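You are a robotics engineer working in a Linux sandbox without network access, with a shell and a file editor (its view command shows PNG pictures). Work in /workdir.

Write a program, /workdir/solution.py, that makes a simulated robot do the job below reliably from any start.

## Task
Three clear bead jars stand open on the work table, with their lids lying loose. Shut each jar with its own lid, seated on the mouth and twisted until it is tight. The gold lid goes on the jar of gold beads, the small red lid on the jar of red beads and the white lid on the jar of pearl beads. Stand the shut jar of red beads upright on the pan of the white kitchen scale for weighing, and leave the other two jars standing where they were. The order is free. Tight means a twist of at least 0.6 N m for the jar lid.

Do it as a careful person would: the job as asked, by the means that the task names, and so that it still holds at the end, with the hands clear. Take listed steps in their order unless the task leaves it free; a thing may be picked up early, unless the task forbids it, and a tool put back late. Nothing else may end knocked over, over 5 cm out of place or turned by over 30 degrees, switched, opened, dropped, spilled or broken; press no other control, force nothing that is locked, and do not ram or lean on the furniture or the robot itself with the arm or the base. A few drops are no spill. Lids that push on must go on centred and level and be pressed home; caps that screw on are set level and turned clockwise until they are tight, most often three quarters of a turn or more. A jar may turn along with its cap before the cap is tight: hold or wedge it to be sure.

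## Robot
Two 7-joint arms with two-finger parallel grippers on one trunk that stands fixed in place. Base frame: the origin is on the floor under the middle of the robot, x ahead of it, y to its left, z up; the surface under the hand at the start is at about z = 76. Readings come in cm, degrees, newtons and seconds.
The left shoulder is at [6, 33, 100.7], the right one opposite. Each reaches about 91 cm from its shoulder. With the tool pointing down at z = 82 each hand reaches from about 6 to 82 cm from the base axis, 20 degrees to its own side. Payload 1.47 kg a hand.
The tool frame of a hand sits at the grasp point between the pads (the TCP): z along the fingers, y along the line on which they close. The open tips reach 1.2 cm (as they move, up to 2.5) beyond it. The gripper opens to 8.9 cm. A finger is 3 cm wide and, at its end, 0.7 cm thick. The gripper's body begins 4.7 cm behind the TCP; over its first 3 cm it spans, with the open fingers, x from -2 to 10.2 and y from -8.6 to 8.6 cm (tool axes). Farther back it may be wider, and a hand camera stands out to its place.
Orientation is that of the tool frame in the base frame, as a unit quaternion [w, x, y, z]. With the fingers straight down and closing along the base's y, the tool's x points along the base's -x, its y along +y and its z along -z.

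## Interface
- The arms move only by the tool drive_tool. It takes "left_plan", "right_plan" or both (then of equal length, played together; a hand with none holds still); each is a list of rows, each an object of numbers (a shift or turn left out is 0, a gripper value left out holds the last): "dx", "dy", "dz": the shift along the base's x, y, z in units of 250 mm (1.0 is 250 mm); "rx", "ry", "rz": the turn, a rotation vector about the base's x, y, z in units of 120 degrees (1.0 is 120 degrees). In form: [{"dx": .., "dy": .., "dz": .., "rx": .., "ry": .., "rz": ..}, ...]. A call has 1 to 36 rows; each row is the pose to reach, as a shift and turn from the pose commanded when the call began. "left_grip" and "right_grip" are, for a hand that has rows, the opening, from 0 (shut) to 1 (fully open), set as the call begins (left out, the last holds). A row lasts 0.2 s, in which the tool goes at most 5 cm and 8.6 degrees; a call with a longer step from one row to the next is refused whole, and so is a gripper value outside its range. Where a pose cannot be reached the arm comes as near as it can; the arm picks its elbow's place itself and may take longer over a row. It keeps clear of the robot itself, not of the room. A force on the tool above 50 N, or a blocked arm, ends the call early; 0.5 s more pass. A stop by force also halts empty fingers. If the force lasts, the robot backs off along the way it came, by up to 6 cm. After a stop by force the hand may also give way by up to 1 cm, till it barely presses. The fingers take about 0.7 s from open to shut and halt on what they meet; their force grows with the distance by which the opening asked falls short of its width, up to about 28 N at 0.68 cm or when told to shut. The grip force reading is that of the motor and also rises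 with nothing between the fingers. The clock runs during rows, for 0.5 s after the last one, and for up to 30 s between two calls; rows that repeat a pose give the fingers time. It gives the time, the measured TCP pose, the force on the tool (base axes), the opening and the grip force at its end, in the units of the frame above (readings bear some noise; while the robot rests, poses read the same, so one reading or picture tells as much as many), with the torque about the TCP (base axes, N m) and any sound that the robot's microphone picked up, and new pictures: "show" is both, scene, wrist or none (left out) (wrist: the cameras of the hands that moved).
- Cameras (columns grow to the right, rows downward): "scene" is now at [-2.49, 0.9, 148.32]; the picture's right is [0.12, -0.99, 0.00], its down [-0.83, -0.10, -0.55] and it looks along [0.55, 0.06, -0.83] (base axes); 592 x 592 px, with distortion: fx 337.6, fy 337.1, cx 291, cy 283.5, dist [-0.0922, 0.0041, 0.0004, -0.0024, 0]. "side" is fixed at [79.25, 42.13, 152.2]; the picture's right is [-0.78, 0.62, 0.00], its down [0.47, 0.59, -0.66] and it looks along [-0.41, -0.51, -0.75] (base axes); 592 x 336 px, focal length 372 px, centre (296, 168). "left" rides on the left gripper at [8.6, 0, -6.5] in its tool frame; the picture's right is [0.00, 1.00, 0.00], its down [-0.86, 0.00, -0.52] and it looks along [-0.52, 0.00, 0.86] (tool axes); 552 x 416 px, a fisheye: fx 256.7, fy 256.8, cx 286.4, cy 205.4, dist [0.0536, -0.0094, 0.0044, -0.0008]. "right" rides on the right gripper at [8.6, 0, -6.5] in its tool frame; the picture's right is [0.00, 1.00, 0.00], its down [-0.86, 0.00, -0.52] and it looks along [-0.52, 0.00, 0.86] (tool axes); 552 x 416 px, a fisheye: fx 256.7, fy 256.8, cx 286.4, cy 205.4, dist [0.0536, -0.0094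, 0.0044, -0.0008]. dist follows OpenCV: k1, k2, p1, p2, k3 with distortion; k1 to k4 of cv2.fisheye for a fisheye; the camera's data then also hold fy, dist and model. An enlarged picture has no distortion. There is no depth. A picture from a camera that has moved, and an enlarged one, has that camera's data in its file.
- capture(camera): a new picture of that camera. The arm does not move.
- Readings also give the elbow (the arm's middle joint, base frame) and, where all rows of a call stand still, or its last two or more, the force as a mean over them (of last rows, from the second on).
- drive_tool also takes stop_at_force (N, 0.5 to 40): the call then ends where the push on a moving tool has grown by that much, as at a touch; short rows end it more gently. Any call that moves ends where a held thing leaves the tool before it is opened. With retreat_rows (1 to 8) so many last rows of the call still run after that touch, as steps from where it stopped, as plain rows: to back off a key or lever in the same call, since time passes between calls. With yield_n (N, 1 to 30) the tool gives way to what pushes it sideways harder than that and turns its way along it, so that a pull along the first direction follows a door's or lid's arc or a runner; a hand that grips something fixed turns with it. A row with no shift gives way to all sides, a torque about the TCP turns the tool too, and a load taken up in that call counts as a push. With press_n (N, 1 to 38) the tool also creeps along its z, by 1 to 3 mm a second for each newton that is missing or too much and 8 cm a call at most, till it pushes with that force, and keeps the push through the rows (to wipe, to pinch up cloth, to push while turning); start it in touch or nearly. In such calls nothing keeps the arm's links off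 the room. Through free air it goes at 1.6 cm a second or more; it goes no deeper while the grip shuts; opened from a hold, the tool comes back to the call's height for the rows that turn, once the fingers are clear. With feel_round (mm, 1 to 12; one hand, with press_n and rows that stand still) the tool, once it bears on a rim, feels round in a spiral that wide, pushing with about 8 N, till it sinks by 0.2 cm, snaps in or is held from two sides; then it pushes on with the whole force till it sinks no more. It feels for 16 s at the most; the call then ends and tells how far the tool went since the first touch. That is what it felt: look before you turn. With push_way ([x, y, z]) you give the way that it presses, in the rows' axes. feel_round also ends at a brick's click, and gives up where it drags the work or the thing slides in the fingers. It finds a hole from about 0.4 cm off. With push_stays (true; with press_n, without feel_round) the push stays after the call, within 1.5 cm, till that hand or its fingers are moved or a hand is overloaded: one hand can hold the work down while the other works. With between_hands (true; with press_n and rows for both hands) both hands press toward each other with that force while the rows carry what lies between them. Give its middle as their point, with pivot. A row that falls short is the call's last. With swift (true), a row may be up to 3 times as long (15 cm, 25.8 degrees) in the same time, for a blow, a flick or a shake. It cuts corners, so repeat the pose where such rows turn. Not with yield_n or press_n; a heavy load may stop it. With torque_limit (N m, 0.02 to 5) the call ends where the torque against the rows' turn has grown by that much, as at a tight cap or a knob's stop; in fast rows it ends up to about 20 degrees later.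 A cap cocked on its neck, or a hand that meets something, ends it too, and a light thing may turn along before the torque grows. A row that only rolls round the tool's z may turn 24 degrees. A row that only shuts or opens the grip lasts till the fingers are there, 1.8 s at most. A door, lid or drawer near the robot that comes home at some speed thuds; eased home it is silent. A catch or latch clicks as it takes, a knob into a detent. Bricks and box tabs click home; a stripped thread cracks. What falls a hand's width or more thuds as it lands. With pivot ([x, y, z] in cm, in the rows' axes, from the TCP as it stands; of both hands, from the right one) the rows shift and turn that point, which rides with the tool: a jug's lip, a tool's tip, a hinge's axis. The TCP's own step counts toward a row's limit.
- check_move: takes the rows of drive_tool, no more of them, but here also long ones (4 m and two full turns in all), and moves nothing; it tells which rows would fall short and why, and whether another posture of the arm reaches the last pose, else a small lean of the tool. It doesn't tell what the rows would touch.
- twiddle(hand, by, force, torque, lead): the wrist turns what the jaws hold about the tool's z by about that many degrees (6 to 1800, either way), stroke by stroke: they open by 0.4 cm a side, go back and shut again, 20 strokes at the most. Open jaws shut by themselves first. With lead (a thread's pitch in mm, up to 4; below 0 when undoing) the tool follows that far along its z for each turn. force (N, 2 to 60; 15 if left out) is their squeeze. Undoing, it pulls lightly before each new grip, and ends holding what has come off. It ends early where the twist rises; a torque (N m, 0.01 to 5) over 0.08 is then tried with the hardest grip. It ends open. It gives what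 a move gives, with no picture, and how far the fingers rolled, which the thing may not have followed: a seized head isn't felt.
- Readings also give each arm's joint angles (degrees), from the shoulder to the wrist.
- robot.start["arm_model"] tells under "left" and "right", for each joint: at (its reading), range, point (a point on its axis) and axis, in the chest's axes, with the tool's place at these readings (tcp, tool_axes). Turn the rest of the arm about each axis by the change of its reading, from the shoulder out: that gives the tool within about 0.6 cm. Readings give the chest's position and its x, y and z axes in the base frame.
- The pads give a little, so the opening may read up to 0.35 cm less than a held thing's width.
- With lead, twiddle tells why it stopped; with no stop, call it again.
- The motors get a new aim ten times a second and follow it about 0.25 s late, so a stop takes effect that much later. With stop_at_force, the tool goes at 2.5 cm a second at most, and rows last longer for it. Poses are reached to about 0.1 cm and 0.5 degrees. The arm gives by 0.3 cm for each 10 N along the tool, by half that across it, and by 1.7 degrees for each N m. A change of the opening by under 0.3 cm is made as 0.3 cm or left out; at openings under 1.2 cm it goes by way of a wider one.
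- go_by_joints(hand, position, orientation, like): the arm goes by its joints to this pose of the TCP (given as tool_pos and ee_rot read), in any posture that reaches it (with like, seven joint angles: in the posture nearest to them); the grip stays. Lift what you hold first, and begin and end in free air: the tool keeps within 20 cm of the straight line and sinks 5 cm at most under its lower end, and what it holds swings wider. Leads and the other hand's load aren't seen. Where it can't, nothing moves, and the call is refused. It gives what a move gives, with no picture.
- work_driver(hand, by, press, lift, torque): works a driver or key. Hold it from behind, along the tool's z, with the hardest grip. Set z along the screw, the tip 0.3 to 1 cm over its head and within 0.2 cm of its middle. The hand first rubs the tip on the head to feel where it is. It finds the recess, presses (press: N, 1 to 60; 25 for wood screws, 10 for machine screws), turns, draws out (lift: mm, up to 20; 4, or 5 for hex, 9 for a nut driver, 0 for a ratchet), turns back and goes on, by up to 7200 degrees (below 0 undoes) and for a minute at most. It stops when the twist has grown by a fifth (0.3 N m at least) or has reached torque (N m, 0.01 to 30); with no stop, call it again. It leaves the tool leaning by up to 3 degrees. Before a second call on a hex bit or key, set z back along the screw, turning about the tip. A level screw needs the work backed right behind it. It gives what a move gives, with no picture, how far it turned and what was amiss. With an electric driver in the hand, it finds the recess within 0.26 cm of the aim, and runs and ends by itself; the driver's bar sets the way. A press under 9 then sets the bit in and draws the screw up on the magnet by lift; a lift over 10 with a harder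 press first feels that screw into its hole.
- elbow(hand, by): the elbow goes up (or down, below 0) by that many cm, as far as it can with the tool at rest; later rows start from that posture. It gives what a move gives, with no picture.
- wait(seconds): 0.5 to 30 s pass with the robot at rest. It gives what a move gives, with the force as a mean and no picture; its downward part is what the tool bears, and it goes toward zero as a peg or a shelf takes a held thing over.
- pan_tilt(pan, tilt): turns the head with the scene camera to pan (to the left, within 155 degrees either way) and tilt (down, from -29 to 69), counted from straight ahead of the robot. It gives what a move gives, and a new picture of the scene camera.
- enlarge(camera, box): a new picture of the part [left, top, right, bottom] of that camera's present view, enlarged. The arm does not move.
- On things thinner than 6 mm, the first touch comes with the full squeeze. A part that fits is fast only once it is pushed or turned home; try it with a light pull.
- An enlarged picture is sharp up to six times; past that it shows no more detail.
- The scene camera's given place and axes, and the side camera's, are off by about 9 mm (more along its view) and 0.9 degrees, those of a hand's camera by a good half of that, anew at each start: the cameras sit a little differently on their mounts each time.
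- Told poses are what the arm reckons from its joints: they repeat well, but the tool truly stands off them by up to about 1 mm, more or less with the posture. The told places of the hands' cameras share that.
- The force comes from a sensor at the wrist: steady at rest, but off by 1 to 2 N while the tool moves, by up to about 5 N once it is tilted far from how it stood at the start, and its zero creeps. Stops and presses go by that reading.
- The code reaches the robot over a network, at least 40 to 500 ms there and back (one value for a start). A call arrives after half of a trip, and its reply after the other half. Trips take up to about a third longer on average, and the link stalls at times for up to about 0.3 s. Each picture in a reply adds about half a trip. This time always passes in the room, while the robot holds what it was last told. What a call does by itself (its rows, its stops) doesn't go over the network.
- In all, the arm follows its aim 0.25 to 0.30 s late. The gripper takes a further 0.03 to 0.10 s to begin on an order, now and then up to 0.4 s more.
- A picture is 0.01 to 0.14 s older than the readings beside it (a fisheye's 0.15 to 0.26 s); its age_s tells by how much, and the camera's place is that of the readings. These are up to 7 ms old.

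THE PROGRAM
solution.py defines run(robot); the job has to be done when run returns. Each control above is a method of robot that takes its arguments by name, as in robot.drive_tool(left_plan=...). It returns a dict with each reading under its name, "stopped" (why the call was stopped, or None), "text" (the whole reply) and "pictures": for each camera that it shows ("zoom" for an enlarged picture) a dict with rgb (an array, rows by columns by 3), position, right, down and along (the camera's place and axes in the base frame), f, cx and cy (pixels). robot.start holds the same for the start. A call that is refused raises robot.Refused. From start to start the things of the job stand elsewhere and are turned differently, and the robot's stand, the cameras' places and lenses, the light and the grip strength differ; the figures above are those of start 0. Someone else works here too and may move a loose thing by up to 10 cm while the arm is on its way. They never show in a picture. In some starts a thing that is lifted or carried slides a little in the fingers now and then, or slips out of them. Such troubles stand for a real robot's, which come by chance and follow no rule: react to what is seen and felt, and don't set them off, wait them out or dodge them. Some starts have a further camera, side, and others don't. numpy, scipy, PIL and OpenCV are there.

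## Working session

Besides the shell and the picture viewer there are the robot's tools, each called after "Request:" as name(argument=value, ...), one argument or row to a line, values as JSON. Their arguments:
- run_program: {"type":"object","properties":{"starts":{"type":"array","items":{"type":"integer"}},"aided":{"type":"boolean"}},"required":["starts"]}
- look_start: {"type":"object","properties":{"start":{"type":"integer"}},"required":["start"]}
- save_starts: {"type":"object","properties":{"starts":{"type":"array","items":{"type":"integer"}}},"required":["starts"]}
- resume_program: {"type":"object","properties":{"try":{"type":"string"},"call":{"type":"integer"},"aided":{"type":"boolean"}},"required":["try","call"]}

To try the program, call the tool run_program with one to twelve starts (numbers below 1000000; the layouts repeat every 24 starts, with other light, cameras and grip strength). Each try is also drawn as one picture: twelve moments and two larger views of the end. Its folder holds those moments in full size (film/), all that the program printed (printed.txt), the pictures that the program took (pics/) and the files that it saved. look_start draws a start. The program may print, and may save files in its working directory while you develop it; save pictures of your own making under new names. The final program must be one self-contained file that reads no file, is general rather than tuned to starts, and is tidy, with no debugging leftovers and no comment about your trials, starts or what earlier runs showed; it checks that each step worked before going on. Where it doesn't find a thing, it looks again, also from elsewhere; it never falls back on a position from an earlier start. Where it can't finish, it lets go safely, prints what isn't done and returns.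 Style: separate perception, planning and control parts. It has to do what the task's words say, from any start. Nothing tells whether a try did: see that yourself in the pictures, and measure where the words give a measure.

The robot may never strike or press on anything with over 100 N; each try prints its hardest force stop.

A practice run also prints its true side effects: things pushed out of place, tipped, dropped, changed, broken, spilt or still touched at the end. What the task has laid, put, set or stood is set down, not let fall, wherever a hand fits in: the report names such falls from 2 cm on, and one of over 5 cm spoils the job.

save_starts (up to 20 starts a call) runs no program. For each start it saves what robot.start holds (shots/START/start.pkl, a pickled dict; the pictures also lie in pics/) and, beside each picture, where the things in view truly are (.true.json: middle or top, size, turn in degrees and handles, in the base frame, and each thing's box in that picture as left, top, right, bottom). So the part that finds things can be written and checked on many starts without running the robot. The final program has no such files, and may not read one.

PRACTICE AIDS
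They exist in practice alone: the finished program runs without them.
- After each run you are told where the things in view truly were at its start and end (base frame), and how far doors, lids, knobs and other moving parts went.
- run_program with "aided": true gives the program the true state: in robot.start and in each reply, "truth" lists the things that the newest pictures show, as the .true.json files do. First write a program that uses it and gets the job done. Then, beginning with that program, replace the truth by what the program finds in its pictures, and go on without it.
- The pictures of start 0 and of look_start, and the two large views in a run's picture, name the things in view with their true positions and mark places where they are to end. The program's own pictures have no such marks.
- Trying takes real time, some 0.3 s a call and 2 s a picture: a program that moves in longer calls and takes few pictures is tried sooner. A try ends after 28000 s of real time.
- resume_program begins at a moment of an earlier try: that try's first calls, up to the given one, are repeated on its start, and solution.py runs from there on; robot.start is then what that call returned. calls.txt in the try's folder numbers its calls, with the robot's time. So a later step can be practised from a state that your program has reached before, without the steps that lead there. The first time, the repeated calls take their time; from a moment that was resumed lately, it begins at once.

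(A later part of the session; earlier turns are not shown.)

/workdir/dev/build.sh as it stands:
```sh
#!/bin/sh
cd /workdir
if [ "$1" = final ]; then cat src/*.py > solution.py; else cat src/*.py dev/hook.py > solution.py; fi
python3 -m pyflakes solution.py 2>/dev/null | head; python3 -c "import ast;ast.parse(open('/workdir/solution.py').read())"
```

```bash
cd /workdir; dev/build.sh; sed -e 's/  */ /g' -e 's/ q \[[^]]*\]//' -e 's/| o \[[^]]*\] \[[^]]*\]//' runs/027_start103/trace.txt | grep "drive [rl]\|#" | grep -v "mounts\|outline" | cut -c1-170; grep -o "('red', [^)]*)" runs/027_start103/trace.txt | uniq | head -20
```

```text
2 t670.5 drive l 1 {'left_grip': 0.82} [ 37.99 47. 105.98 -99.98 90.07] F [-0.1, 0.0, 0.2] T [-0.01, 0.0, 0.01] w 7.33 0.0  
4 t672.2 drive r 1 {'right_grip': 0.82} [ 37.96 -47.02 105.98 99.98 90.09] F [-0.1, 0.2, 0.0] T [-0.08, 0.01, 0.03] w 7.25 0.0  
 # find_scale (array([ 53.95, -27.11]), np.float64(1.25)) [0.7s]
 # find_things jg[74.37 25.04 76. ] lg[61.98 26.01 76. ] jw[66.92 -0.46 76. ] [10.6s]
 # find_scale (array([ 53.91, -27.05]), np.float64(0.44999999999999996)) [1.4s]
 # find_things jg[74.37 25.03 76. ] lg[62. 25.99 76. ] jw[66.9 -0.49 76. ] [20.9s]
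 # find_fallen_jar [ 53.11 -12.75 78.7 91.5 0. ] [0.4s]
 # next_step CARRY ('jar', 'red') right grip [ 53.09 -12.07 80.15 91.5 115. ] goal [ 63. -13. 76.] cost 21.2 lift 4.1 [2.6s]
55 t820.7 drive r 8 {'right_grip': 0.82} [ 53.07 -12.13 88.84 91.52 114.9 ] F [-0.2, 0.3, -0.1] T [-0.11, 0.0, 0.03] w 7.25 0.0  
 # find_fallen_jar [ 52.64 -12.93 78.7 85. 0. ] [0.0s]
59 t826.0 drive r 21 {'stop_at_force': 7} [ 53.08 -12.14 80.18 91.62 114.84] F [0.0, 0.1, -0.1] T [-0.08, 0.01, 0.02] w 7.25 0.1  
60 t827.6 drive r 1 {'right_grip': 0.0} [ 53.09 -12.14 80.2 91.54 114.83] F [-0.4, 0.1, 0.1] T [-0.05, -0.01, 0.03] w 5.26 28.4  
61 t833.5 drive r 26 {} [ 62.98 -14.45 84.27 90.04 24.89] F [-0.2, 0.5, -1.1] T [-0.09, 0.12, 0.01] w 5.19 26.3  
62 t836.4 drive r 17 {'stop_at_force': 4} [ 63.05 -14.49 81.2 89.93 25. ] F [0.2, 0.3, -0.5] T [-0.01, 0.09, -0.01] w 5.19 26.8  stopped in row 12 (right hand): the force
63 t837.5 drive r 1 {'right_grip': 0.82} [ 62.94 -14.47 81.21 89.93 25. ] F [-0.3, -0.1, -0.3] T [0.0, 0.11, -0.02] w 7.29 0.0  
64 t839.9 drive r 9 {} [ 62.99 -14.57 98.02 89.89 25.07] F [-0.3, -0.2, -0.2] T [0.0, 0.11, -0.02] w 7.29 0.1  
 # find_scale (array([ 53.92, -27.07]), np.float64(2.45)) [0.4s]
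 # find_things jr[ 63.02 -12.81 76. ] jg[74.37 25.05 76. ] lg[61.97 26. 76. ] jw[66.91 -0.48 76. ] [6.0s]
 # next_step CARRY ('jar', 'red') right grip [ 63.02 -12.81 81.6 -130. 90. ] goal [ 55.71 -26.99 77.8 ] cost 1.2 lift 3.0 [0.3s]
89 t892.7 drive r 7 {'right_grip': 0.82} [ 63.04 -12.85 90.25 -129.95 90.2 ] F [0.0, 0.4, -0.1] T [-0.12, 0.05, 0.02] w 7.29 0.2  
 # find_near ('jar', 'red') [ 62.77 -13.05 76. ] believed [ 63.02 -12.81 76. ] [0.0s]
 # find_things jg[74.36 25.1 76. ] lg[62.02 25.99 76. ] jw[66.91 -0.47 76. ] [1.6s]
93 t899.3 drive r 21 {'stop_at_force': 7} [ 62.79 -13.06 81.59 -129.95 90.2 ] F [-0.4, 0.3, -0.3] T [-0.09, -0.01, 0.02] w 7.29 0.1  
94 t901.1 drive r 1 {'right_grip': 0.0} [ 62.8 -13.07 81.61 -129.95 90.2 ] F [-0.2, 0.2, -0.2] T [-0.07, 0.01, 0.02] w 5.34 27.7  
95 t902.9 drive r 6 {} [ 62.8 -13.06 84.6 -129.95 90.05] F [-0.2, 0.1, -1.7] T [-0.09, 0.01, 0.01] w 5.34 27.4  
96 t904.5 drive r 5 {} [ 63.6 -15.17 84.62 -129.95 90.05] F [-0.3, 0.2, -1.3] T [-0.09, 0.01, 0.02] w 5.34 28.1  
97 t906.2 drive r 5 {} [ 63.92 -17.26 84.59 -129.95 90.05] F [-0.2, 0.3, -1.1] T [-0.11, 0.03, 0.01] w 5.34 28.1  
98 t908.4 drive r 5 {} [ 63.41 -19.01 84.63 -129.95 90.15] F [0.0, 0.3, -0.2] T [-0.1, 0.06, 0.01] w 4.72 27.1  
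99 t909.8 drive r 4 {} [ 63.83 -17.24 86.32 -129.95 90.05] F [0.0, -0.2, -1.6] T [-0.04, 0.05, 0.01] w 4.72 26.8  
100 t911.8 drive r 17 {'stop_at_force': 4} [ 63.94 -17.23 84.78 -129.95 90.26] F [-0.2, -0.2, -0.1] T [-0.1, -0.01, 0.01] w 4.56 22.7  stopped in row 7 (right hand): the 
101 t913.0 drive r 1 {'right_grip': 0.82} [ 63.93 -17.23 84.78 -129.95 90.26] F [-0.1, 0.3, -0.3] T [-0.11, 0.03, 0.02] w 7.33 0.1  
102 t915.0 drive r 7 {} [ 63.87 -17.25 97.95 -129.95 90.26] F [-0.2, 0.4, -0.4] T [-0.12, 0.03, 0.02] w 7.33 0.0  
 # find_scale (array([ 53.92, -27.05]), np.float64(2.05)) [0.4s]
 # find_things jr[ 64.01 -17.1 76. ] jg[74.38 25.05 76. ] lg[61.98 26.02 76. ] jw[66.92 -0.47 76. ] [6.2s]
 # next_step CARRY ('jar', 'red') right grip [ 64.01 -17.1 81.6 -30. 90. ] goal [ 55.72 -26.98 77.8 ] cost 1.1 lift 3.0 [0.3s]
127 t968.4 drive r 7 {'right_grip': 0.82} [ 63.97 -17.12 90.29 -30.13 90.11] F [-0.3, 0.0, -0.2] T [-0.05, 0.0, 0.02] w 7.33 0.0  
 # find_near ('jar', 'red') [ 64.33 -17.33 76. ] believed [ 64.01 -17.1 76. ] [0.0s]
 # find_things jr[ 64.19 -17.06 76. ] jg[74.36 25.09 76. ] lg[62.02 25.99 76. ] jw[66.91 -0.47 76. ] [1.6s]
131 t975.0 drive r 21 {'stop_at_force': 7} [ 64.32 -17.36 81.6 -30.13 90.14] F [-0.2, 0.0, 0.0] T [-0.06, 0.02, 0.02] w 7.33 0.0  
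132 t976.8 drive r 1 {'right_grip': 0.0} [ 64.33 -17.33 81.62 -30.13 90.03] F [-0.2, -0.1, -0.1] T [-0.03, 0.01, 0.02] w 5.3 28.1  
133 t978.6 drive r 6 {} [ 64.33 -17.34 84.62 -30.13 90.14] F [-0.1, -0.1, -1.2] T [-0.05, 0.03, 0.02] w 5.3 28.1  
134 t980.1 drive r 4 {} [ 64.94 -18.38 84.57 -30.13 90.14] F [0.0, 0.1, -1.1] T [-0.09, 0.04, 0.02] w 5.3 28.1  
135 t981.7 drive r 5 {} [ 65.08 -20.17 84.63 -30.13 90.03] F [-0.3, 0.2, -1.3] T [-0.1, 0.01, 0.02] w 5.3 27.7  
136 t983.3 drive r 5 {} [ 64.4 -21.68 84.61 -30.13 90.03] F [-0.2, 0.0, -1.0] T [-0.05, 0.02, 0.02] w 5.3 27.7  
137 t985.0 drive r 5 {} [ 63.3 -22.87 84.61 -30.13 90.14] F [-0.1, -0.2, -1.4] T [-0.03, 0.03, 0.01] w 5.3 27.3  
138 t986.6 drive r 5 {} [ 62.3 -24.09 84.62 -30.13 90.14] F [-0.3, 0.0, -1.2] T [-0.06, -0.01, 0.02] w 5.3 27.6  
139 t988.2 drive r 5 {} [ 61.01 -25.08 84.58 -30.13 90.14] F [-0.2, 0.0, -1.4] T [-0.05, 0.02, 0.02] w 5.3 28.3  
140 t989.9 drive r 5 {} [ 59.3 -25.83 84.58 -30.13 90.14] F [0.0, -0.1, -1.3] T [-0.04, 0.05, 0.02] w 5.3 27.6  
141 t991.5 drive r 5 {} [ 57.67 -26.55 84.58 -30.13 90.14] F [-0.2, -0.4, -1.1] T [0.0, 0.02, 0.02] w 5.3 27.2  
142 t993.1 drive r 5 {} [ 55.66 -26.99 84.57 -30.13 90.14] F [0.0, -0.1, -1.4] T [-0.04, 0.05, 0.03] w 5.3 27.7  
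 # find_scale (array([ 54.19, -27.36]), np.float64(2.55)) [0.1s]
146 t994.5 drive r 1 {} [ 55.66 -26.99 84.57 -30.13 90.14] F [0.0, 0.0, -1.3] T [-0.07, 0.04, 0.02] w 5.3 28.1  
147 t996.3 drive r 7 {'stop_at_force': 4} [ 55.73 -26.99 83.43 -30.13 90. ] F [-0.1, -0.2, -0.1] T [-0.05, -0.02, 0.03] w 5.3 27.7  stopped in row 6 (right hand): the for
148 t997.3 drive r 1 {'right_grip': 0.82} [ 55.72 -27. 83.43 -30.13 90.03] F [-0.3, -0.1, -0.2] T [-0.06, 0.0, 0.02] w 7.25 0.0  
149 t999.4 drive r 7 {} [ 55.69 -27. 92.21 -30.13 90.03] F [-0.1, -0.1, 0.0] T [-0.05, 0.03, 0.03] w 7.29 0.0  
 # find_near ('jar', 'red') [ 55.66 -27.1 77.8 ] believed [ 55.72 -26.98 77.8 ] [0.0s]
 # find_things jr[ 55.49 -26.88 77.8 ] jg[74.36 25.1 76. ] lg[62.02 25.99 76. ] jw[66.91 -0.47 76. ] [1.6s]
153 t1002.4 drive r 3 {} [ 55.69 -27.02 98.09 -30.13 90.03] F [-0.1, -0.4, -0.4] T [-0.01, 0.03, 0.02] w 7.29 0.0  
 # next_step NONE [0.0s]
 # find_things jr[ 55.49 -26.87 77.8 ] jg[74.36 25.1 76. ] lg[62.01 25.98 76. ] jw[66.91 -0.47 76. ] [1.6s]
('red', 53.1, -12.8, 78.7, 0.0, 90)
('red', 63.1, -12.7, 80.4, -75.0, 0)
('red', 64.1, -17.0, 80.4, -82.0, 0)
('red', 55.4, -26.8, 83.3, -82.0, 0)
('red', 55.4, -26.8, 82.2, -82.0, 0)
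```

```bash
cd /workdir; ls; ls dev; wc -l src/*.py solution.py; cat dev/build.sh
```

```text
dev
pics
runs
shots
solution.py
src
start0
base.py
brief.py
build.sh
camlib.py
data.py
drop.py
e1.py
e10.py
e2.py
e3.py
e4.py
e5.py
e6.py
e7.py
e8.py
e9.py
fallen.py
hook.py
hover_data.py
kin.py
layouts.py
montage.py
moved.py
seats.py
sumup.py
t_cal.py
t_det.py
t_fallen.py
t_find.py
t_fp.py
t_hover.py
t_hover2.py
t_ik.py
t_lidfit.py
t_miss.py
t_near.py
t_near2.py
t_plan.py
t_rect.py
t_right.py
t_scale.py
t_scale2.py
t_score.py
tight.py
   147 src/a_geometry.py
   574 src/b_perception.py
   326 src/c_planning.py
   280 src/d_control.py
   244 src/e_job.py
  1624 solution.py
  3195 total
#!/bin/sh
cd /workdir
if [ "$1" = final ]; then cat src/*.py > solution.py; else cat src/*.py dev/hook.py > solution.py; fi
python3 -m pyflakes solution.py 2>/dev/null | head; python3 -c "import ast;ast.parse(open('/workdir/solution.py').read())"
```

```bash
cd /workdir; cat src/a_geometry.py src/b_perception.py
```

```text
"""Shut three bead jars with their own lids and stand the red one on the kitchen scale.

One hand holds a jar from the side while the other sets the lid on and screws it tight.
The parts below: geometry, perception, planning, control, and the job itself.
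Lengths are in cm, angles in degrees, all in the robot's base frame unless said otherwise.
"""
import copy
import itertools
from dataclasses import dataclass, field, replace

import cv2
import numpy as np
from scipy import ndimage, optimize, sparse
from scipy.sparse import csgraph
from scipy.spatial.transform import Rotation

HANDS = ("left", "right")
COLOURS = ("red", "gold", "white")
TABLE_Z = 76.0
JAR_RADIUS, JAR_HEIGHT = 2.7, 8.8
LID_RADIUS, LID_HEIGHT = 2.3, 1.3
SCALE_LENGTH, SCALE_WIDTH, SCALE_HEIGHT = 17.0, 13.0, 1.8
SEATED_JAR_HEIGHT, SHUT_JAR_HEIGHT = 9.45, 9.15
SIZES = {"jar": (JAR_RADIUS, SHUT_JAR_HEIGHT), "lid": (LID_RADIUS, LID_HEIGHT)}
FULL_OPENING = 8.9


# ======================================================================================
# Geometry
# ======================================================================================

def unit(angle):
    """The level unit vector (x, y) at that angle."""
    return np.stack([np.cos(np.radians(angle)), np.sin(np.radians(angle))], -1)


def bearing(vector):
    return np.degrees(np.arctan2(vector[..., 1], vector[..., 0]))


def wrap(angle):
    return (angle + 180.0) % 360.0 - 180.0


def distance(a, b):
    return np.linalg.norm(np.asarray(a, float) - b, axis=-1)


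def at_height(xy, z):
    xy = np.asarray(xy, float)[..., :2]
    return np.concatenate([xy, np.broadcast_to(z, xy.shape[:-1])[..., None]], -1)


def tool_frame(heading, pitch=90.0):
    """Tool axes (as columns) with the fingers `pitch` below level along `heading`, camera on top."""
    h, p = np.broadcast_arrays(np.radians(heading), np.radians(pitch))
    z = np.stack([np.cos(h) * np.cos(p), np.sin(h) * np.cos(p), -np.sin(p)], -1)
    x = np.stack([np.cos(h) * np.sin(p), np.sin(h) * np.sin(p), np.cos(p)], -1)
    return np.stack([x, np.cross(z, x), z], -1)


def fingertip_length(opening):
    """How far the fingertips reach beyond the TCP at that opening."""
    return np.interp(opening, [0.0, 2.7, 4.6, 6.5, 8.9], [2.44, 2.51, 2.38, 2.03, 1.24])


class Arm:
    """Kinematics of one arm, worked for many postures at once."""

    LEAST_ELBOW_BEND = 40.0

    def __init__(self, model, chest):
        self.reference = np.array(model["at"], float)
        self.limits = np.array(model["range"], float)
        self.points = np.array(model["point"], float) + chest
        self.axes = np.array(model["axis"], float)
        self.axes /= np.linalg.norm(self.axes, axis=1, keepdims=True)
        self.tcp = np.array(model["tcp"], float) + chest
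        self.frame = Rotation.from_matrix(np.array(model["tool_axes"], float).T).as_matrix()
        self.shoulder = self.points[0]

    def forward(self, joints):
        """TCP, tool frame, and a point on and the direction of every joint axis."""
        turns = np.radians(np.atleast_2d(joints) - self.reference)
        frame, shift = np.tile(np.eye(3), (len(turns), 1, 1)), np.zeros((len(turns), 3))
        points, axes = [], []
        for point, axis, turn in zip(self.points, self.axes, turns.T):
            points.append(frame @ point + shift)
            axes.append(frame @ axis)
            frame = frame @ Rotation.from_rotvec(turn[:, None] * axis).as_matrix()
            shift = points[-1] - frame @ point
        return frame @ self.tcp + shift, frame @ self.frame, np.stack(points, 1), np.stack(axes, 1)

    def inverse(self, positions, frames, forearm_roll=0.0, margin=6.0):
        """Elbow-up postures for the poses, and which of them are well inside the arm's range."""
        positions = np.atleast_2d(positions)
        frames = np.broadcast_to(frames, (len(positions), 3, 3))
        joints = np.tile([0.0, 20.0, 0.0, 105.0, 0.0, 75.0, 0.0], (len(positions), 1))
        joints[:, 4] = forearm_roll
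        joints[:, 0] = bearing(positions - 25.0 * frames[:, :, 2] - self.shoulder) * self.axes[0, 2]
        _, frame, _, axes = self.forward(joints)
        left_over = Rotation.from_matrix(frames @ frame.transpose(0, 2, 1)).as_quat()
        joints[:, 6] = np.degrees(2 * np.arctan2((left_over[:, :3] * axes[:, 6]).sum(1), left_over[:, 3]))
        for _ in range(25):
            tcp, frame, points, axes = self.forward(joints)
            turn = Rotation.from_matrix(frames @ frame.transpose(0, 2, 1)).as_rotvec()
            error = np.concatenate([positions - tcp, 25.0 * turn], 1)
            size = np.linalg.norm(error, axis=1)
            jacobian = np.concatenate([np.cross(axes, tcp[:, None] - points), 25.0 * axes], 2)
            jacobian[:, 2] = 0.0
            error *= np.minimum(1.0, 15.0 / np.maximum(size, 1e-9))[:, None]
            square = jacobian.transpose(0, 2, 1) @ jacobian + 2.0 * np.eye(6)
            joints += np.degrees(jacobian @ np.linalg.solve(square, error[..., None]))[..., 0]
            joints[:, 3] = np.maximum(joints[:, 3], self.LEAST_ELBOW_BEND)
        joints = wrap(joints)
        inside = (joints > self.limits[:, 0] + margin) & (joints < self.limits[:, 1] - margin)
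        return joints, (size < 0.05) & inside.all(1)

    def spheres(self, joints, opening):
        """Balls (x, y, z, radius) that cover the hand and the arm, for each posture."""
        tcp, frame, points, axes = self.forward(joints)
        wrist, elbow = points[:, 5], points[:, 3]
        forearm = axes[:, 4] * np.sign(((elbow - wrist) * axes[:, 4]).sum(1))[:, None]
        centres = [wrist + 4.0 * axes[:, 5], wrist - 4.0 * axes[:, 5]]
        centres += [wrist + length * forearm for length in (6.0, 12.0, 19.0, 27.0)]
        centres += [elbow, (elbow + self.shoulder) / 2]
        radii = np.broadcast_to([4.3, 4.3, 4.6, 4.8, 5.2, 6.0, 8.0, 8.0], (len(tcp), 8))
        links = np.concatenate([np.stack(centres, 1), radii[..., None]], 2)
        return np.concatenate([hand_spheres(tcp, frame, opening), links], 1)


FINGER_BALLS, HAND_BALLS = 12, 33


def hand_spheres(tcp, frame, opening):
    """Balls (x, y, z, radius) that cover a hand at these poses; those of the fingers come first."""
    gap, tip = opening / 2, fingertip_length(opening)
    fingers = [(x, gap + out, tip - back, 0.75) for x in (-0.8, 0.8)
               for out, back in ((0.5, 0.75), (0.6, 2.1), (0.7, 3.4))]
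    linkage = [(0, gap + 1.8, tip - 5.4, 1.4), (0, gap + 3.4, tip - 7.5, 1.5), (0, gap / 2 + 3.5, -7.0, 1.5)]
    housing = [(0, 3.0, -6.7, 2.5), (0, 1.7, -10.0, 3.4), (0, 0.8, -13.3, 4.0), (-3.9, 1.0, -10.0, 2.3)]
    balls = [(x, side * y, z, r) for x, y, z, r in fingers + linkage + housing for side in (-1, 1)]
    balls += [(0, 0, -6.7, 2.5), (0, 0, -17.5, 4.8), (0, 0, -21.5, 4.6), (0, 0, -25.5, 4.6)]
    balls += [(9.2, 0, -8.2, 2.4), (6.5, 0, -10.3, 1.7), (4.2, 0, -12.0, 1.7)]
    balls = np.array(balls)
    centres = np.asarray(tcp)[..., None, :] + balls[:, :3] @ np.swapaxes(frame, -1, -2)
    return np.concatenate([centres, np.broadcast_to(balls[:, 3:], centres.shape[:-1] + (1,))], -1)


# ======================================================================================
# Perception
# ======================================================================================

COLLAR_HEIGHT, COLLAR_RADIUS, COLLAR_TUBE = 7.45, 2.155, 0.14
LID_TOP_RADIUS = 2.25
SCALE_BUTTON, SCALE_PAN = np.array([-6.7, -4.25]), np.array([1.8, 0.0])


class View:
    """A picture with its camera. Its three channels are redness, yellowness and whiteness."""

    def __init__(self, picture, camera, robot_balls):
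        self.camera = camera
        self.lens = {key: value for key, value in picture.items() if key != "rgb"}
        self.told_eye = np.array(picture["position"], float)
        self.told_axes = np.array([picture["right"], picture["down"], picture["along"]], float)
        self.eye, self.axes = self.told_eye, self.told_axes
        rgb = picture["rgb"].astype(np.float32)
        grey = rgb.mean(2)
        lit = (grey > np.percentile(grey, 40)) & (rgb.max(2) < 250)
        if lit.any():
            cast = np.median(rgb[lit] / grey[lit, None], 0)
            rgb = np.where(rgb.min(2, keepdims=True) < 250, np.minimum(rgb / cast, 255), rgb)
        red, green, blue = np.moveaxis(rgb, 2, 0)
        self.channels = np.dstack([red - green - 0.5 * np.abs(green - blue), green - blue, rgb.min(2)])
        self.open = np.ones(grey.shape, np.uint8)
        if self.lens.get("model") == "fisheye":
            rows, columns = np.indices(grey.shape)
            across, down = (columns - self.lens["cx"]) / self.lens["f"], (rows - self.lens["cy"]) / self.lens["f"]
            self.open[(np.hypot(across, down) > 1.08) | (down > 0.66)] = 0
        self.open = self.open_beside(robot_balls)

    def correct(self, error):
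        """Allow for the shift and turn of the camera on its mount."""
        self.eye = self.told_eye + error[:3] @ self.told_axes
        self.axes = Rotation.from_rotvec(error[3:]).as_matrix().T @ self.told_axes

    def open_beside(self, balls):
        """The pixels that still show the room if these balls stand in the way."""
        mask = self.open.copy()
        ranges = distance(balls[:, :3], self.eye)
        ahead = (balls[:, :3] - self.eye) @ self.axes[2] > 0.4 * ranges
        for ball, span in zip(balls[ahead], ranges[ahead]):
            if span > ball[3] + 2.0:
                radius = 1.1 * self.lens["f"] * np.arcsin(ball[3] / span) + 3
                cv2.circle(mask, tuple(int(v) for v in self.project(ball[:3])), int(radius), 0, -1)
        return mask

    def project(self, points):
        x, y, z = np.moveaxis((points - self.eye) @ self.axes.T, -1, 0)
        lens = self.lens
        if lens.get("model") == "fisheye":
            off_axis = np.maximum(np.hypot(x, y), 1e-9)
            angle = np.minimum(np.arctan2(off_axis, z), 1.5)
            scale = angle * np.polyval(np.r_[lens["dist"][::-1], 1.0], angle ** 2) / off_axis
            x, y = x * scale, y * scale
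        else:
            z = np.maximum(z, 0.6 * np.hypot(x, y) + 1e-9)
            x, y = x / z, y / z
            if lens.get("model") == "radial":
                k1, k2, p1, p2, k3 = lens["dist"]
                square = x * x + y * y
                scale = np.polyval([k3, k2, k1, 1.0], square)
                x, y = (x * scale + 2 * p1 * x * y + p2 * (square + 2 * x * x),
                        y * scale + 2 * p2 * x * y + p1 * (square + 2 * y * y))
        return np.stack([lens["cx"] + lens["f"] * x, lens["cy"] + lens.get("fy", lens["f"]) * y], -1)

    def sample(self, points, image=None):
        """The picture's values at a two-dimensional array of points, and which of them it shows."""
        pixels = self.project(points).astype(np.float32)
        values = cv2.remap(self.channels if image is None else image, pixels, None, cv2.INTER_LINEAR,
                           borderMode=cv2.BORDER_REPLICATE)
        return values, cv2.remap(self.open, pixels, None, cv2.INTER_NEAREST) > 0

    def shows(self, centre, radius):
        """Whether a level disc lies open to this camera, and is seen in enough detail."""
        rim = centre + at_height(radius * unit(np.arange(0, 360, 30.0)), 0.0)
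        return self.grain(centre) < 0.2 and self.sample(rim[None])[1].mean() > 0.9

    def grain(self, point):
        """How many cm of a level plane a pixel spans at that point, at the most."""
        return self.pixel_size(point) * distance(point, self.eye) / max(self.eye[2] - point[2], 0.1)

    def pixel_size(self, point):
        """How many cm a pixel spans at that point."""
        return distance(point, self.eye) / self.lens["f"]


class Grid:
    """A level grid over the part of the table that the hands can work on."""

    def __init__(self, step, low=(24.0, -58.0), high=(100.0, 58.0)):
        self.step, self.low = step, np.array(low, float)
        axes = [np.arange(a, b + step / 2, step) for a, b in zip(low, high)]
        self.places = np.stack(np.meshgrid(*axes, indexing="ij"), -1)
        self.shape = self.places.shape[:2]

    def shifted(self, image, offset):
        """What the image holds at that offset from each place."""
        along_rows, along_columns = np.asarray(offset) / self.step
        matrix = np.float32([[1, 0, -along_columns], [0, 1, -along_rows]])
        return cv2.warpAffine(image, matrix, image.shape[1::-1], borderMode=cv2.BORDER_REPLICATE)

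    def mean_around(self, image, width):
        return cv2.blur(image, (int(width / self.step) | 1,) * 2)

    def peaks(self, scores, least, count=12):
        """Place and score of the highest local peaks."""
        tops = (scores >= least) & (scores == ndimage.maximum_filter(scores, int(3.0 / self.step)))
        order = np.argsort(-scores[tops])[:count]
        return zip(self.places[tops][order], scores[tops][order])


@dataclass
class Sighting:
    view: View
    colour: str
    point: np.ndarray
    score: float
    heading: float = 0.0

    def at(self, height):
        """Where the line of sight passes that height."""
        eye = self.view.eye
        return eye + (self.point - eye) * (height - eye[2]) / (self.point[2] - eye[2])

    def doubt(self):
        return 0.04 + 0.4 * self.view.grain(self.point)


def soften(contrast):
    """Squash contrasts of the three channels into -0.6 to 1, so that no single one prevails."""
    return np.clip(contrast / (np.abs(contrast) + np.float32([15, 15, 10])), -0.6, 1)


def level_picture(view, grid, height):
    """The picture laid onto the grid at that height, and the places where it shows a lid's width."""
    image, shown = view.sample(at_height(grid.places, height))
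    clear = grid.mean_around(shown.astype(np.float32), 2 * LID_RADIUS) > 0.8
    steep = distance(grid.places, view.eye[:2]) < 2.2 * (view.eye[2] - height)
    return cv2.GaussianBlur(image, (0, 0), 0.1 / grid.step), clear & steep


def sight_collars(view, grid, height):
    """Open jars, told by the thin coloured ring under their mouth."""
    image, usable = level_picture(view, grid, height)
    scores, directions = 0.0, unit(np.arange(0, 360, 18.0))
    for direction in directions:
        inner, ring_in, ring_out, outer = (grid.shifted(image, (COLLAR_RADIUS + d) * direction)
                                           for d in (-0.55, -0.08, 0.08, 0.55))
        ground = 0.7 * np.maximum(inner, outer) + 0.3 * np.minimum(inner, outer)
        scores += soften(np.maximum(ring_in, ring_out) - ground) / len(directions)
    return [Sighting(view, colour, at_height(place, height), score + (0.0 if colour == "white" else 0.12))
            for channel, colour in enumerate(COLOURS)
            for place, score in grid.peaks(scores[..., channel] * usable, 0.35 if colour == "white" else 0.22)]


def sight_lids(view, grid, height):
    """Lids with their top at that height: plain discs that stand out from what lies around."""
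    image, usable = level_picture(view, grid, height)
< truncated lines 311-445 >
...ing = group, backing
    return best, best_backing


def calibrate(groups):
    """How the cameras truly sit on their mounts, from things that were seen from several places.
    Gives a shift and a turn for each camera, in its own axes."""
    sightings = [(number, s) for number, group in enumerate(groups) for s in group]
    cameras = ("scene",) + HANDS
    spread = np.outer([1.0, 0.55, 0.55], [0.7, 0.7, 1.7, 0.012, 0.012, 0.012])
    things = np.array([number for number, _ in sightings])
    mounts = np.array([cameras.index(s.view.camera) for _, s in sightings])
    eyes = np.array([s.view.told_eye for _, s in sightings])
    axes = np.array([s.view.told_axes for _, s in sightings])
    rays = np.array([s.view.axes @ (s.point - s.view.eye) for _, s in sightings])
    heights = np.array([s.point[2] for _, s in sightings])
    noise = np.array([s.doubt() for _, s in sightings])

    def misfit(unknowns):
        errors, places = unknowns[:18].reshape(3, 6), unknowns[18:].reshape(-1, 2)
        true_eyes = eyes + np.einsum("ni,nij->nj", errors[mounts, :3], axes)
        true_rays = np.einsum("ni,nij->nj", Rotation.from_rotvec(errors[mounts, 3:]).apply(rays), axes)
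        hits = true_eyes + true_rays * ((heights - true_eyes[:, 2]) / true_rays[:, 2])[:, None]
        return np.r_[((hits[:, :2] - places[things]) / noise[:, None]).ravel(), (errors / spread).ravel()]

    unknowns = np.r_[np.zeros(18), np.ravel([np.mean([s.point[:2] for s in group], 0) for group in groups])]
    for loss in ("soft_l1", "cauchy"):
        unknowns = optimize.least_squares(misfit, unknowns, loss=loss, f_scale=2.5, x_scale="jac").x
    return dict(zip(cameras, unknowns[:18].reshape(3, 6)))


def carve_clutter(views, grid, heights, explained):
    """Which cells over the table may hold something unknown. Such a cell lies on an edge in all the
    pictures that show it (free air has a plain background in some), and rests on another such cell."""
    busy, plain, from_hand = np.zeros((3,) + grid.shape + (len(heights),))
    for view in views:
        smooth = cv2.GaussianBlur(view.channels, (0, 0), 1.3)
        slope = np.sqrt(sum(np.gradient(smooth, axis=axis) ** 2 for axis in (0, 1)).sum(2)) / (smooth[..., 2] + 60)
        edges = slope > max(0.025, 3.0 * np.median(slope[view.open > 0]))
        to_edge = cv2.distanceTransform((~edges).astype(np.uint8), cv2.DIST_L2, 3)
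        for level, height in enumerate(heights):
            cells = at_height(grid.places, height)
            pixels, shown = view.sample(cells, to_edge)
            size = view.pixel_size(cells)
            shown &= size < 0.25
            near_edge = pixels * size < 0.5 * grid.step
            busy[..., level] += shown & near_edge
            plain[..., level] += shown & ~near_edge
            from_hand[..., level] += shown & (view.camera in HANDS)
    filled = (busy >= 2) & (from_hand > 0) & (plain <= 0.2 * busy) & ~explained
    for level in range(1, len(heights)):
        below = filled[..., level - 1]
        filled[..., level] &= ndimage.binary_dilation(below) if level % 2 else below
    return filled


@dataclass
class Table:
    """What is on the table. `feet` holds the middle of the underside of each jar and loose lid,
    under (kind, colour); `homes` holds where the jars that the robot has shifted belong. Jars in `lidded`
    have their lid on top, those in `shut` have it tight. `misses` lists where things were sought in vain,
    and `fallen` tells how the red jar lies if it has toppled."""
    feet: dict = field(default_factory=dict)
    homes: dict = field(default_factory=dict)
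    lidded: set = field(default_factory=set)
    shut: set = field(default_factory=set)
    misses: list = field(default_factory=list)
    scale: tuple = None
    fallen: np.ndarray = None
    clutter_distance: np.ndarray = None
    bare: np.ndarray = None
    known_top: list = field(default_factory=list)

    CELLS, LEVELS = Grid(1.0), TABLE_Z + np.arange(30.0)

    def things(self):
        return [(kind, colour) for colour in COLOURS for kind in SIZES if kind == "jar" or colour not in self.lidded]

    def mark(self, thing):
        """What a thing is told by, and how high that is over its foot."""
        if thing[0] == "jar" and thing[1] not in self.lidded:
            return "collar", COLLAR_HEIGHT
        return "lid", SIZES[thing[0]][1]

    def ruled_out(self, thing, place):
        return sum(sought == thing and distance(place[:2], foot[:2]) < 2.0 for sought, foot in self.misses) >= 2

    def beside_scale(self, places):
        """How far the places are from the scale's edge; below zero over the scale."""
        beyond = np.abs(turned(places[..., :2] - self.scale[0], -self.scale[1])) - [SCALE_LENGTH / 2 - 2, SCALE_WIDTH / 2 - 2]
        return distance(np.maximum(beyond, 0), 0) + np.minimum(beyond.max(-1), 0) - 2

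    def on_scale(self, place):
        return bool(self.scale) and self.beside_scale(place) < 0

    def is_level(self, jar, place):
        """Whether that jar would stand level there: clear of other things, or well within the scale's edge."""
        clear = self.room(np.r_[place[:2], TABLE_Z, JAR_RADIUS], [jar]) > 1.2
        return clear or self.on_scale(place) and self.beside_scale(place) < -JAR_RADIUS

    def with_thing_at(self, thing, foot):
        return replace(self, feet={**self.feet, thing: foot})

    def pan(self):
        return at_height(self.scale[0] + turned(SCALE_PAN, self.scale[1]), TABLE_Z + SCALE_HEIGHT)

    def red_is_on_pan(self):
        return bool(self.scale) and distance(self.feet.get(("jar", "red"), 0.0), self.pan()) < 1.5

    def room(self, balls, without=()):
        """How far each ball is from the nearest jar, lid or scale."""
        level, height = balls[..., :2], balls[..., 2]
        gaps = [np.full(height.shape, 50.0)]
        for thing, foot in self.feet.items():
            if thing not in without:
                radius, tall = SIZES[thing[0]]
                gaps.append(np.hypot(np.maximum(distance(level, foot[:2]) - radius, 0),
                                     np.maximum(height - foot[2] - tall, 0)))
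        if self.scale and "scale" not in without:
            local = turned(level - self.scale[0], -self.scale[1])
            gaps.append(np.hypot(np.maximum(self.beside_scale(level), 0), np.maximum(height - TABLE_Z - SCALE_HEIGHT, 0)))
            gaps.append(np.hypot(np.maximum(distance(local, SCALE_BUTTON) - 1.5, 0),
                                 np.maximum(height - TABLE_Z - SCALE_HEIGHT - 0.8, 0)))
        return np.min(gaps, 0) - balls[..., 3]

    def room_in_clutter(self, balls):
        cells = np.moveaxis(balls[..., :3] - np.r_[self.CELLS.low, TABLE_Z], -1, 0)
        return ndimage.map_coordinates(self.clutter_distance, cells, order=1, cval=20.0) - balls[..., 3]

    def map_clutter(self, views):
        """Note where other things stand in the way, and where the table is bare."""
        places = np.broadcast_to(self.CELLS.places[:, :, None], self.CELLS.shape + (len(self.LEVELS), 2))
        cells = np.concatenate([at_height(places, self.LEVELS), np.zeros(places.shape[:3] + (1,))], 3)
        filled = carve_clutter(views, self.CELLS, self.LEVELS, self.room(cells) < 1.6)
        parts, count = ndimage.label(filled, np.ones((3, 3, 3)))
        filled &= (np.bincount(parts.ravel()) >= 25)[parts]
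        self.bare = ndimage.distance_transform_edt(~filled[..., :2].any(2))
        filled[..., :3] = False
        self.clutter_distance = ndimage.distance_transform_edt(~filled) if filled.any() else np.full(filled.shape, 20.0)
        self.known_top = [foot[:2] for foot in self.feet.values()] + ([self.scale[0]] if self.scale else [])

    def free_spots(self, thing):
        """Bare places for that thing, within the part of the table top that is known to bear things."""
        corners = np.float32([place + [ahead, 0] for place in self.known_top for ahead in (0, 6)])
        hull = cv2.convexHull(corners)
        spots = self.CELLS.places[::3, ::3][self.bare[::3, ::3] > 4.0]
        spots = at_height(spots[[cv2.pointPolygonTest(hull, (x, y), False) >= 0 for x, y in spots]], TABLE_Z)
        clear = self.room(np.c_[spots, np.full(len(spots), JAR_RADIUS)], [thing]) > 2.0
        for colour, home in self.homes.items():
            if ("jar", colour) != thing:
                clear &= distance(spots, home) > 8.0
        return spots[clear]


ROUGH_SLACK, FINE_SLACK = {"scene": 4.0, "left": 1.0, "right": 1.0}, {"scene": 0.6, "left": 0.5, "right": 0.5}


def mean_point(group):
    return np.average([s.point for s in group], 0, [s.doubt() ** -2 for s in group])


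def sight_things(table, views, slack):
    """The sightings of each jar and loose lid that the views show. The place where a thing is
    believed to be is favoured, and no spot in a picture counts for two things."""
    grid, seen, groups = Grid(0.2), {}, {}
    for thing in table.things():
        kind, height = table.mark(thing)
        if height not in seen:
            sight = sight_collars if kind == "collar" else sight_lids
            seen[height] = [s for view in views for s in sight(view, grid, TABLE_Z + height)]
            for s in seen[height]:
                if table.on_scale(s.at(s.point[2] + SCALE_HEIGHT)):
                    s.point = s.at(s.point[2] + SCALE_HEIGHT)
        taken = [mean_point(group) for group in groups.values()]
        sightings = [s for s in seen[height] if s.colour == thing[1] and s.view.grain(s.point) < 0.3
                     and all(distance(s.at(point[2]), point) > 1.5 for point in taken)
                     and not table.ruled_out(thing, s.point)]
        for s in sightings:
            if thing in table.feet and distance(s.point[:2], table.feet[thing][:2]) < 1.2:
                s.score += 0.15
        group, backing = agree(sightings, views, slack)
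        if backing > 0.2:
            groups[thing] = [replace(s, point=fit_outline(s.view, kind, thing[1], s.point)[0]) for s in group]
    return groups


def find_things(table, views):
    """The foot of each jar and loose lid that the views show."""
    return {thing: mean_point(group) - [0, 0, table.mark(thing)[1]]
            for thing, group in sight_things(table, views, FINE_SLACK).items()}


def find_scale(table, views):
    """Middle and heading of the scale, or None."""
    jars = [np.r_[foot + [0, 0, height], JAR_RADIUS] for thing, foot in table.feet.items() if thing[0] == "jar"
            for height in (1.5, 4.5, 7.5)]
    views = [copy.copy(view) for view in views]
    for view in views:
        view.open = view.open_beside(np.reshape(jars, (-1, 4)))
    sightings = [s for view in views for s in sight_scale(view, Grid(0.2), table.scale)]
    group, _ = agree(sightings, views, FINE_SLACK)
    return (mean_point(group)[:2], max(group, key=lambda s: s.score).heading) if group else None


def find_mounts(table, views):
    """Calibrate the cameras on the things that they show, and correct the views."""
    mounts = {}
    for slack in (ROUGH_SLACK, FINE_SLACK):
        groups = list(sight_things(table, views, slack).values())
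        if groups:
            mounts = calibrate(groups)
            for view in views:
                view.correct(mounts[view.camera])
    return mounts


def find_near(view, table, thing, reach=1.5):
    """The foot of a thing from one close picture, if it is about where it is believed to be; else None."""
    kind, height = table.mark(thing)
    believed = table.feet[thing] + [0, 0, height]
    grid = Grid(0.1, believed[:2] - 6.0, believed[:2] + 6.0)
    sightings = (sight_collars if kind == "collar" else sight_lids)(view, grid, believed[2])
    near = [s for s in sightings if s.colour == thing[1] and distance(s.point, believed) < reach]
    if not near:
        return None
    centre, fit = fit_outline(view, kind, thing[1], max(near, key=lambda s: s.score).point)
    return centre - [0, 0, height] if thing[0] == "jar" or fit > 0.47 else None


def lies_upside_down(view, foot):
    """Whether the lid there shows a light rim round a dark hollow."""
    rings = at_height(np.array([2.12, 1.8])[:, None, None] * unit(np.arange(0, 360, 5.0)), LID_HEIGHT)
    rim, hollow = view.sample(foot + rings)[0].sum(2)
    return np.percentile(rim / np.maximum(hollow, 1.0), 75) > 1.2


def jar_pattern():
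    """Points of the shut red jar in a frame whose x runs from its middle to its lid: in the lid,
    in the beads and just outside the lid. With each, the tint that counts as fully red, and a weight."""
    parts = (([(3.75, 1.9), (4.45, 1.9), (4.1, 1.0)], 0.45, 1.0), ([(-0.6, 1.4), (-1.8, 1.4), (-3.0, 1.4)], 0.15, 0.7),
             ([(4.1, 2.9), (5.4, 1.9), (5.4, 0.9)], 0.45, -0.5))
    rows = [(along, *(radius * way), full, weight / 24) for rings, full, weight in parts
            for along, radius in rings for way in unit(np.arange(0, 360, 45.0))]
    return np.array(rows)[:, :3], *np.array(rows)[:, 3:].T


def find_fallen_jar(table, views):
    """The shut jar of red beads where it lies or leans, told by the strong red of its lid and the dull red
    of its beads. Gives its middle, and the heading and rise of its axis towards the lid; or None."""
    tints = [cv2.GaussianBlur(view.channels[..., 0] / (view.channels.sum(2) + 30), (0, 0), 1.5) for view in views]
    points, fulls, weights = jar_pattern()
    underside = np.array([(along, 0, JAR_RADIUS) for along in np.linspace(-4.4, 2.4, 8)] + [(4.4, 0, LID_RADIUS)])

    def redness(places, full):
        values, shown = np.swapaxes([view.sample(places, tint) for view, tint in zip(views, tints)], 0, 1)
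        return (np.clip(values / full, 0, 1) * shown).sum(0) / np.maximum(shown.sum(0), 2.5)

    def best_of(trials):
        """Of trials (the lid's x and y, heading, rise), each let down till it bears: the best, its score and middle."""
        axes = tool_frame(trials[:, 2], 90 - trials[:, 3]).transpose(0, 2, 1)
        middles = at_height(trials[:, :2] - 4.1 * axes[:, 0, :2], 0.0)
        bearings = middles[:, None] + underside @ axes
        middles[:, 2] = (TABLE_Z + SCALE_HEIGHT * table.on_scale(bearings) - bearings[..., 2]).max(1)
        scores = redness(middles[:, None] + points @ axes, fulls) @ weights
        return trials[np.argmax(scores)], scores.max(), middles[np.argmax(scores)]

    grid = Grid(0.5)
    strength = np.dstack([redness(at_height(grid.places, TABLE_Z + height), 0.45) for height in range(1, 10)])
    steps = np.array(list(itertools.product((0, -1, 1), repeat=4))) * [1, 1, 10, 8]
    fits = [(None, 0.0, None)]
    for place, _ in grid.peaks(ndimage.uniform_filter(strength, (5, 5, 3)).max(2), 0.4, 3):
        fit = best_of(np.array(list(itertools.product(place[:1], place[1:], range(0, 360, 15), range(-16, 81, 8)))))
        for size in (0.5, 0.5, 0.3, 0.3, 0.15, 0.15):
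            fit = best_of(fit[0] + size * steps)
        fits.append(fit)
    trial, score, middle = max(fits, key=lambda fit: fit[1])
    return np.r_[middle, trial[2:]] if score > 0.95 else None
```

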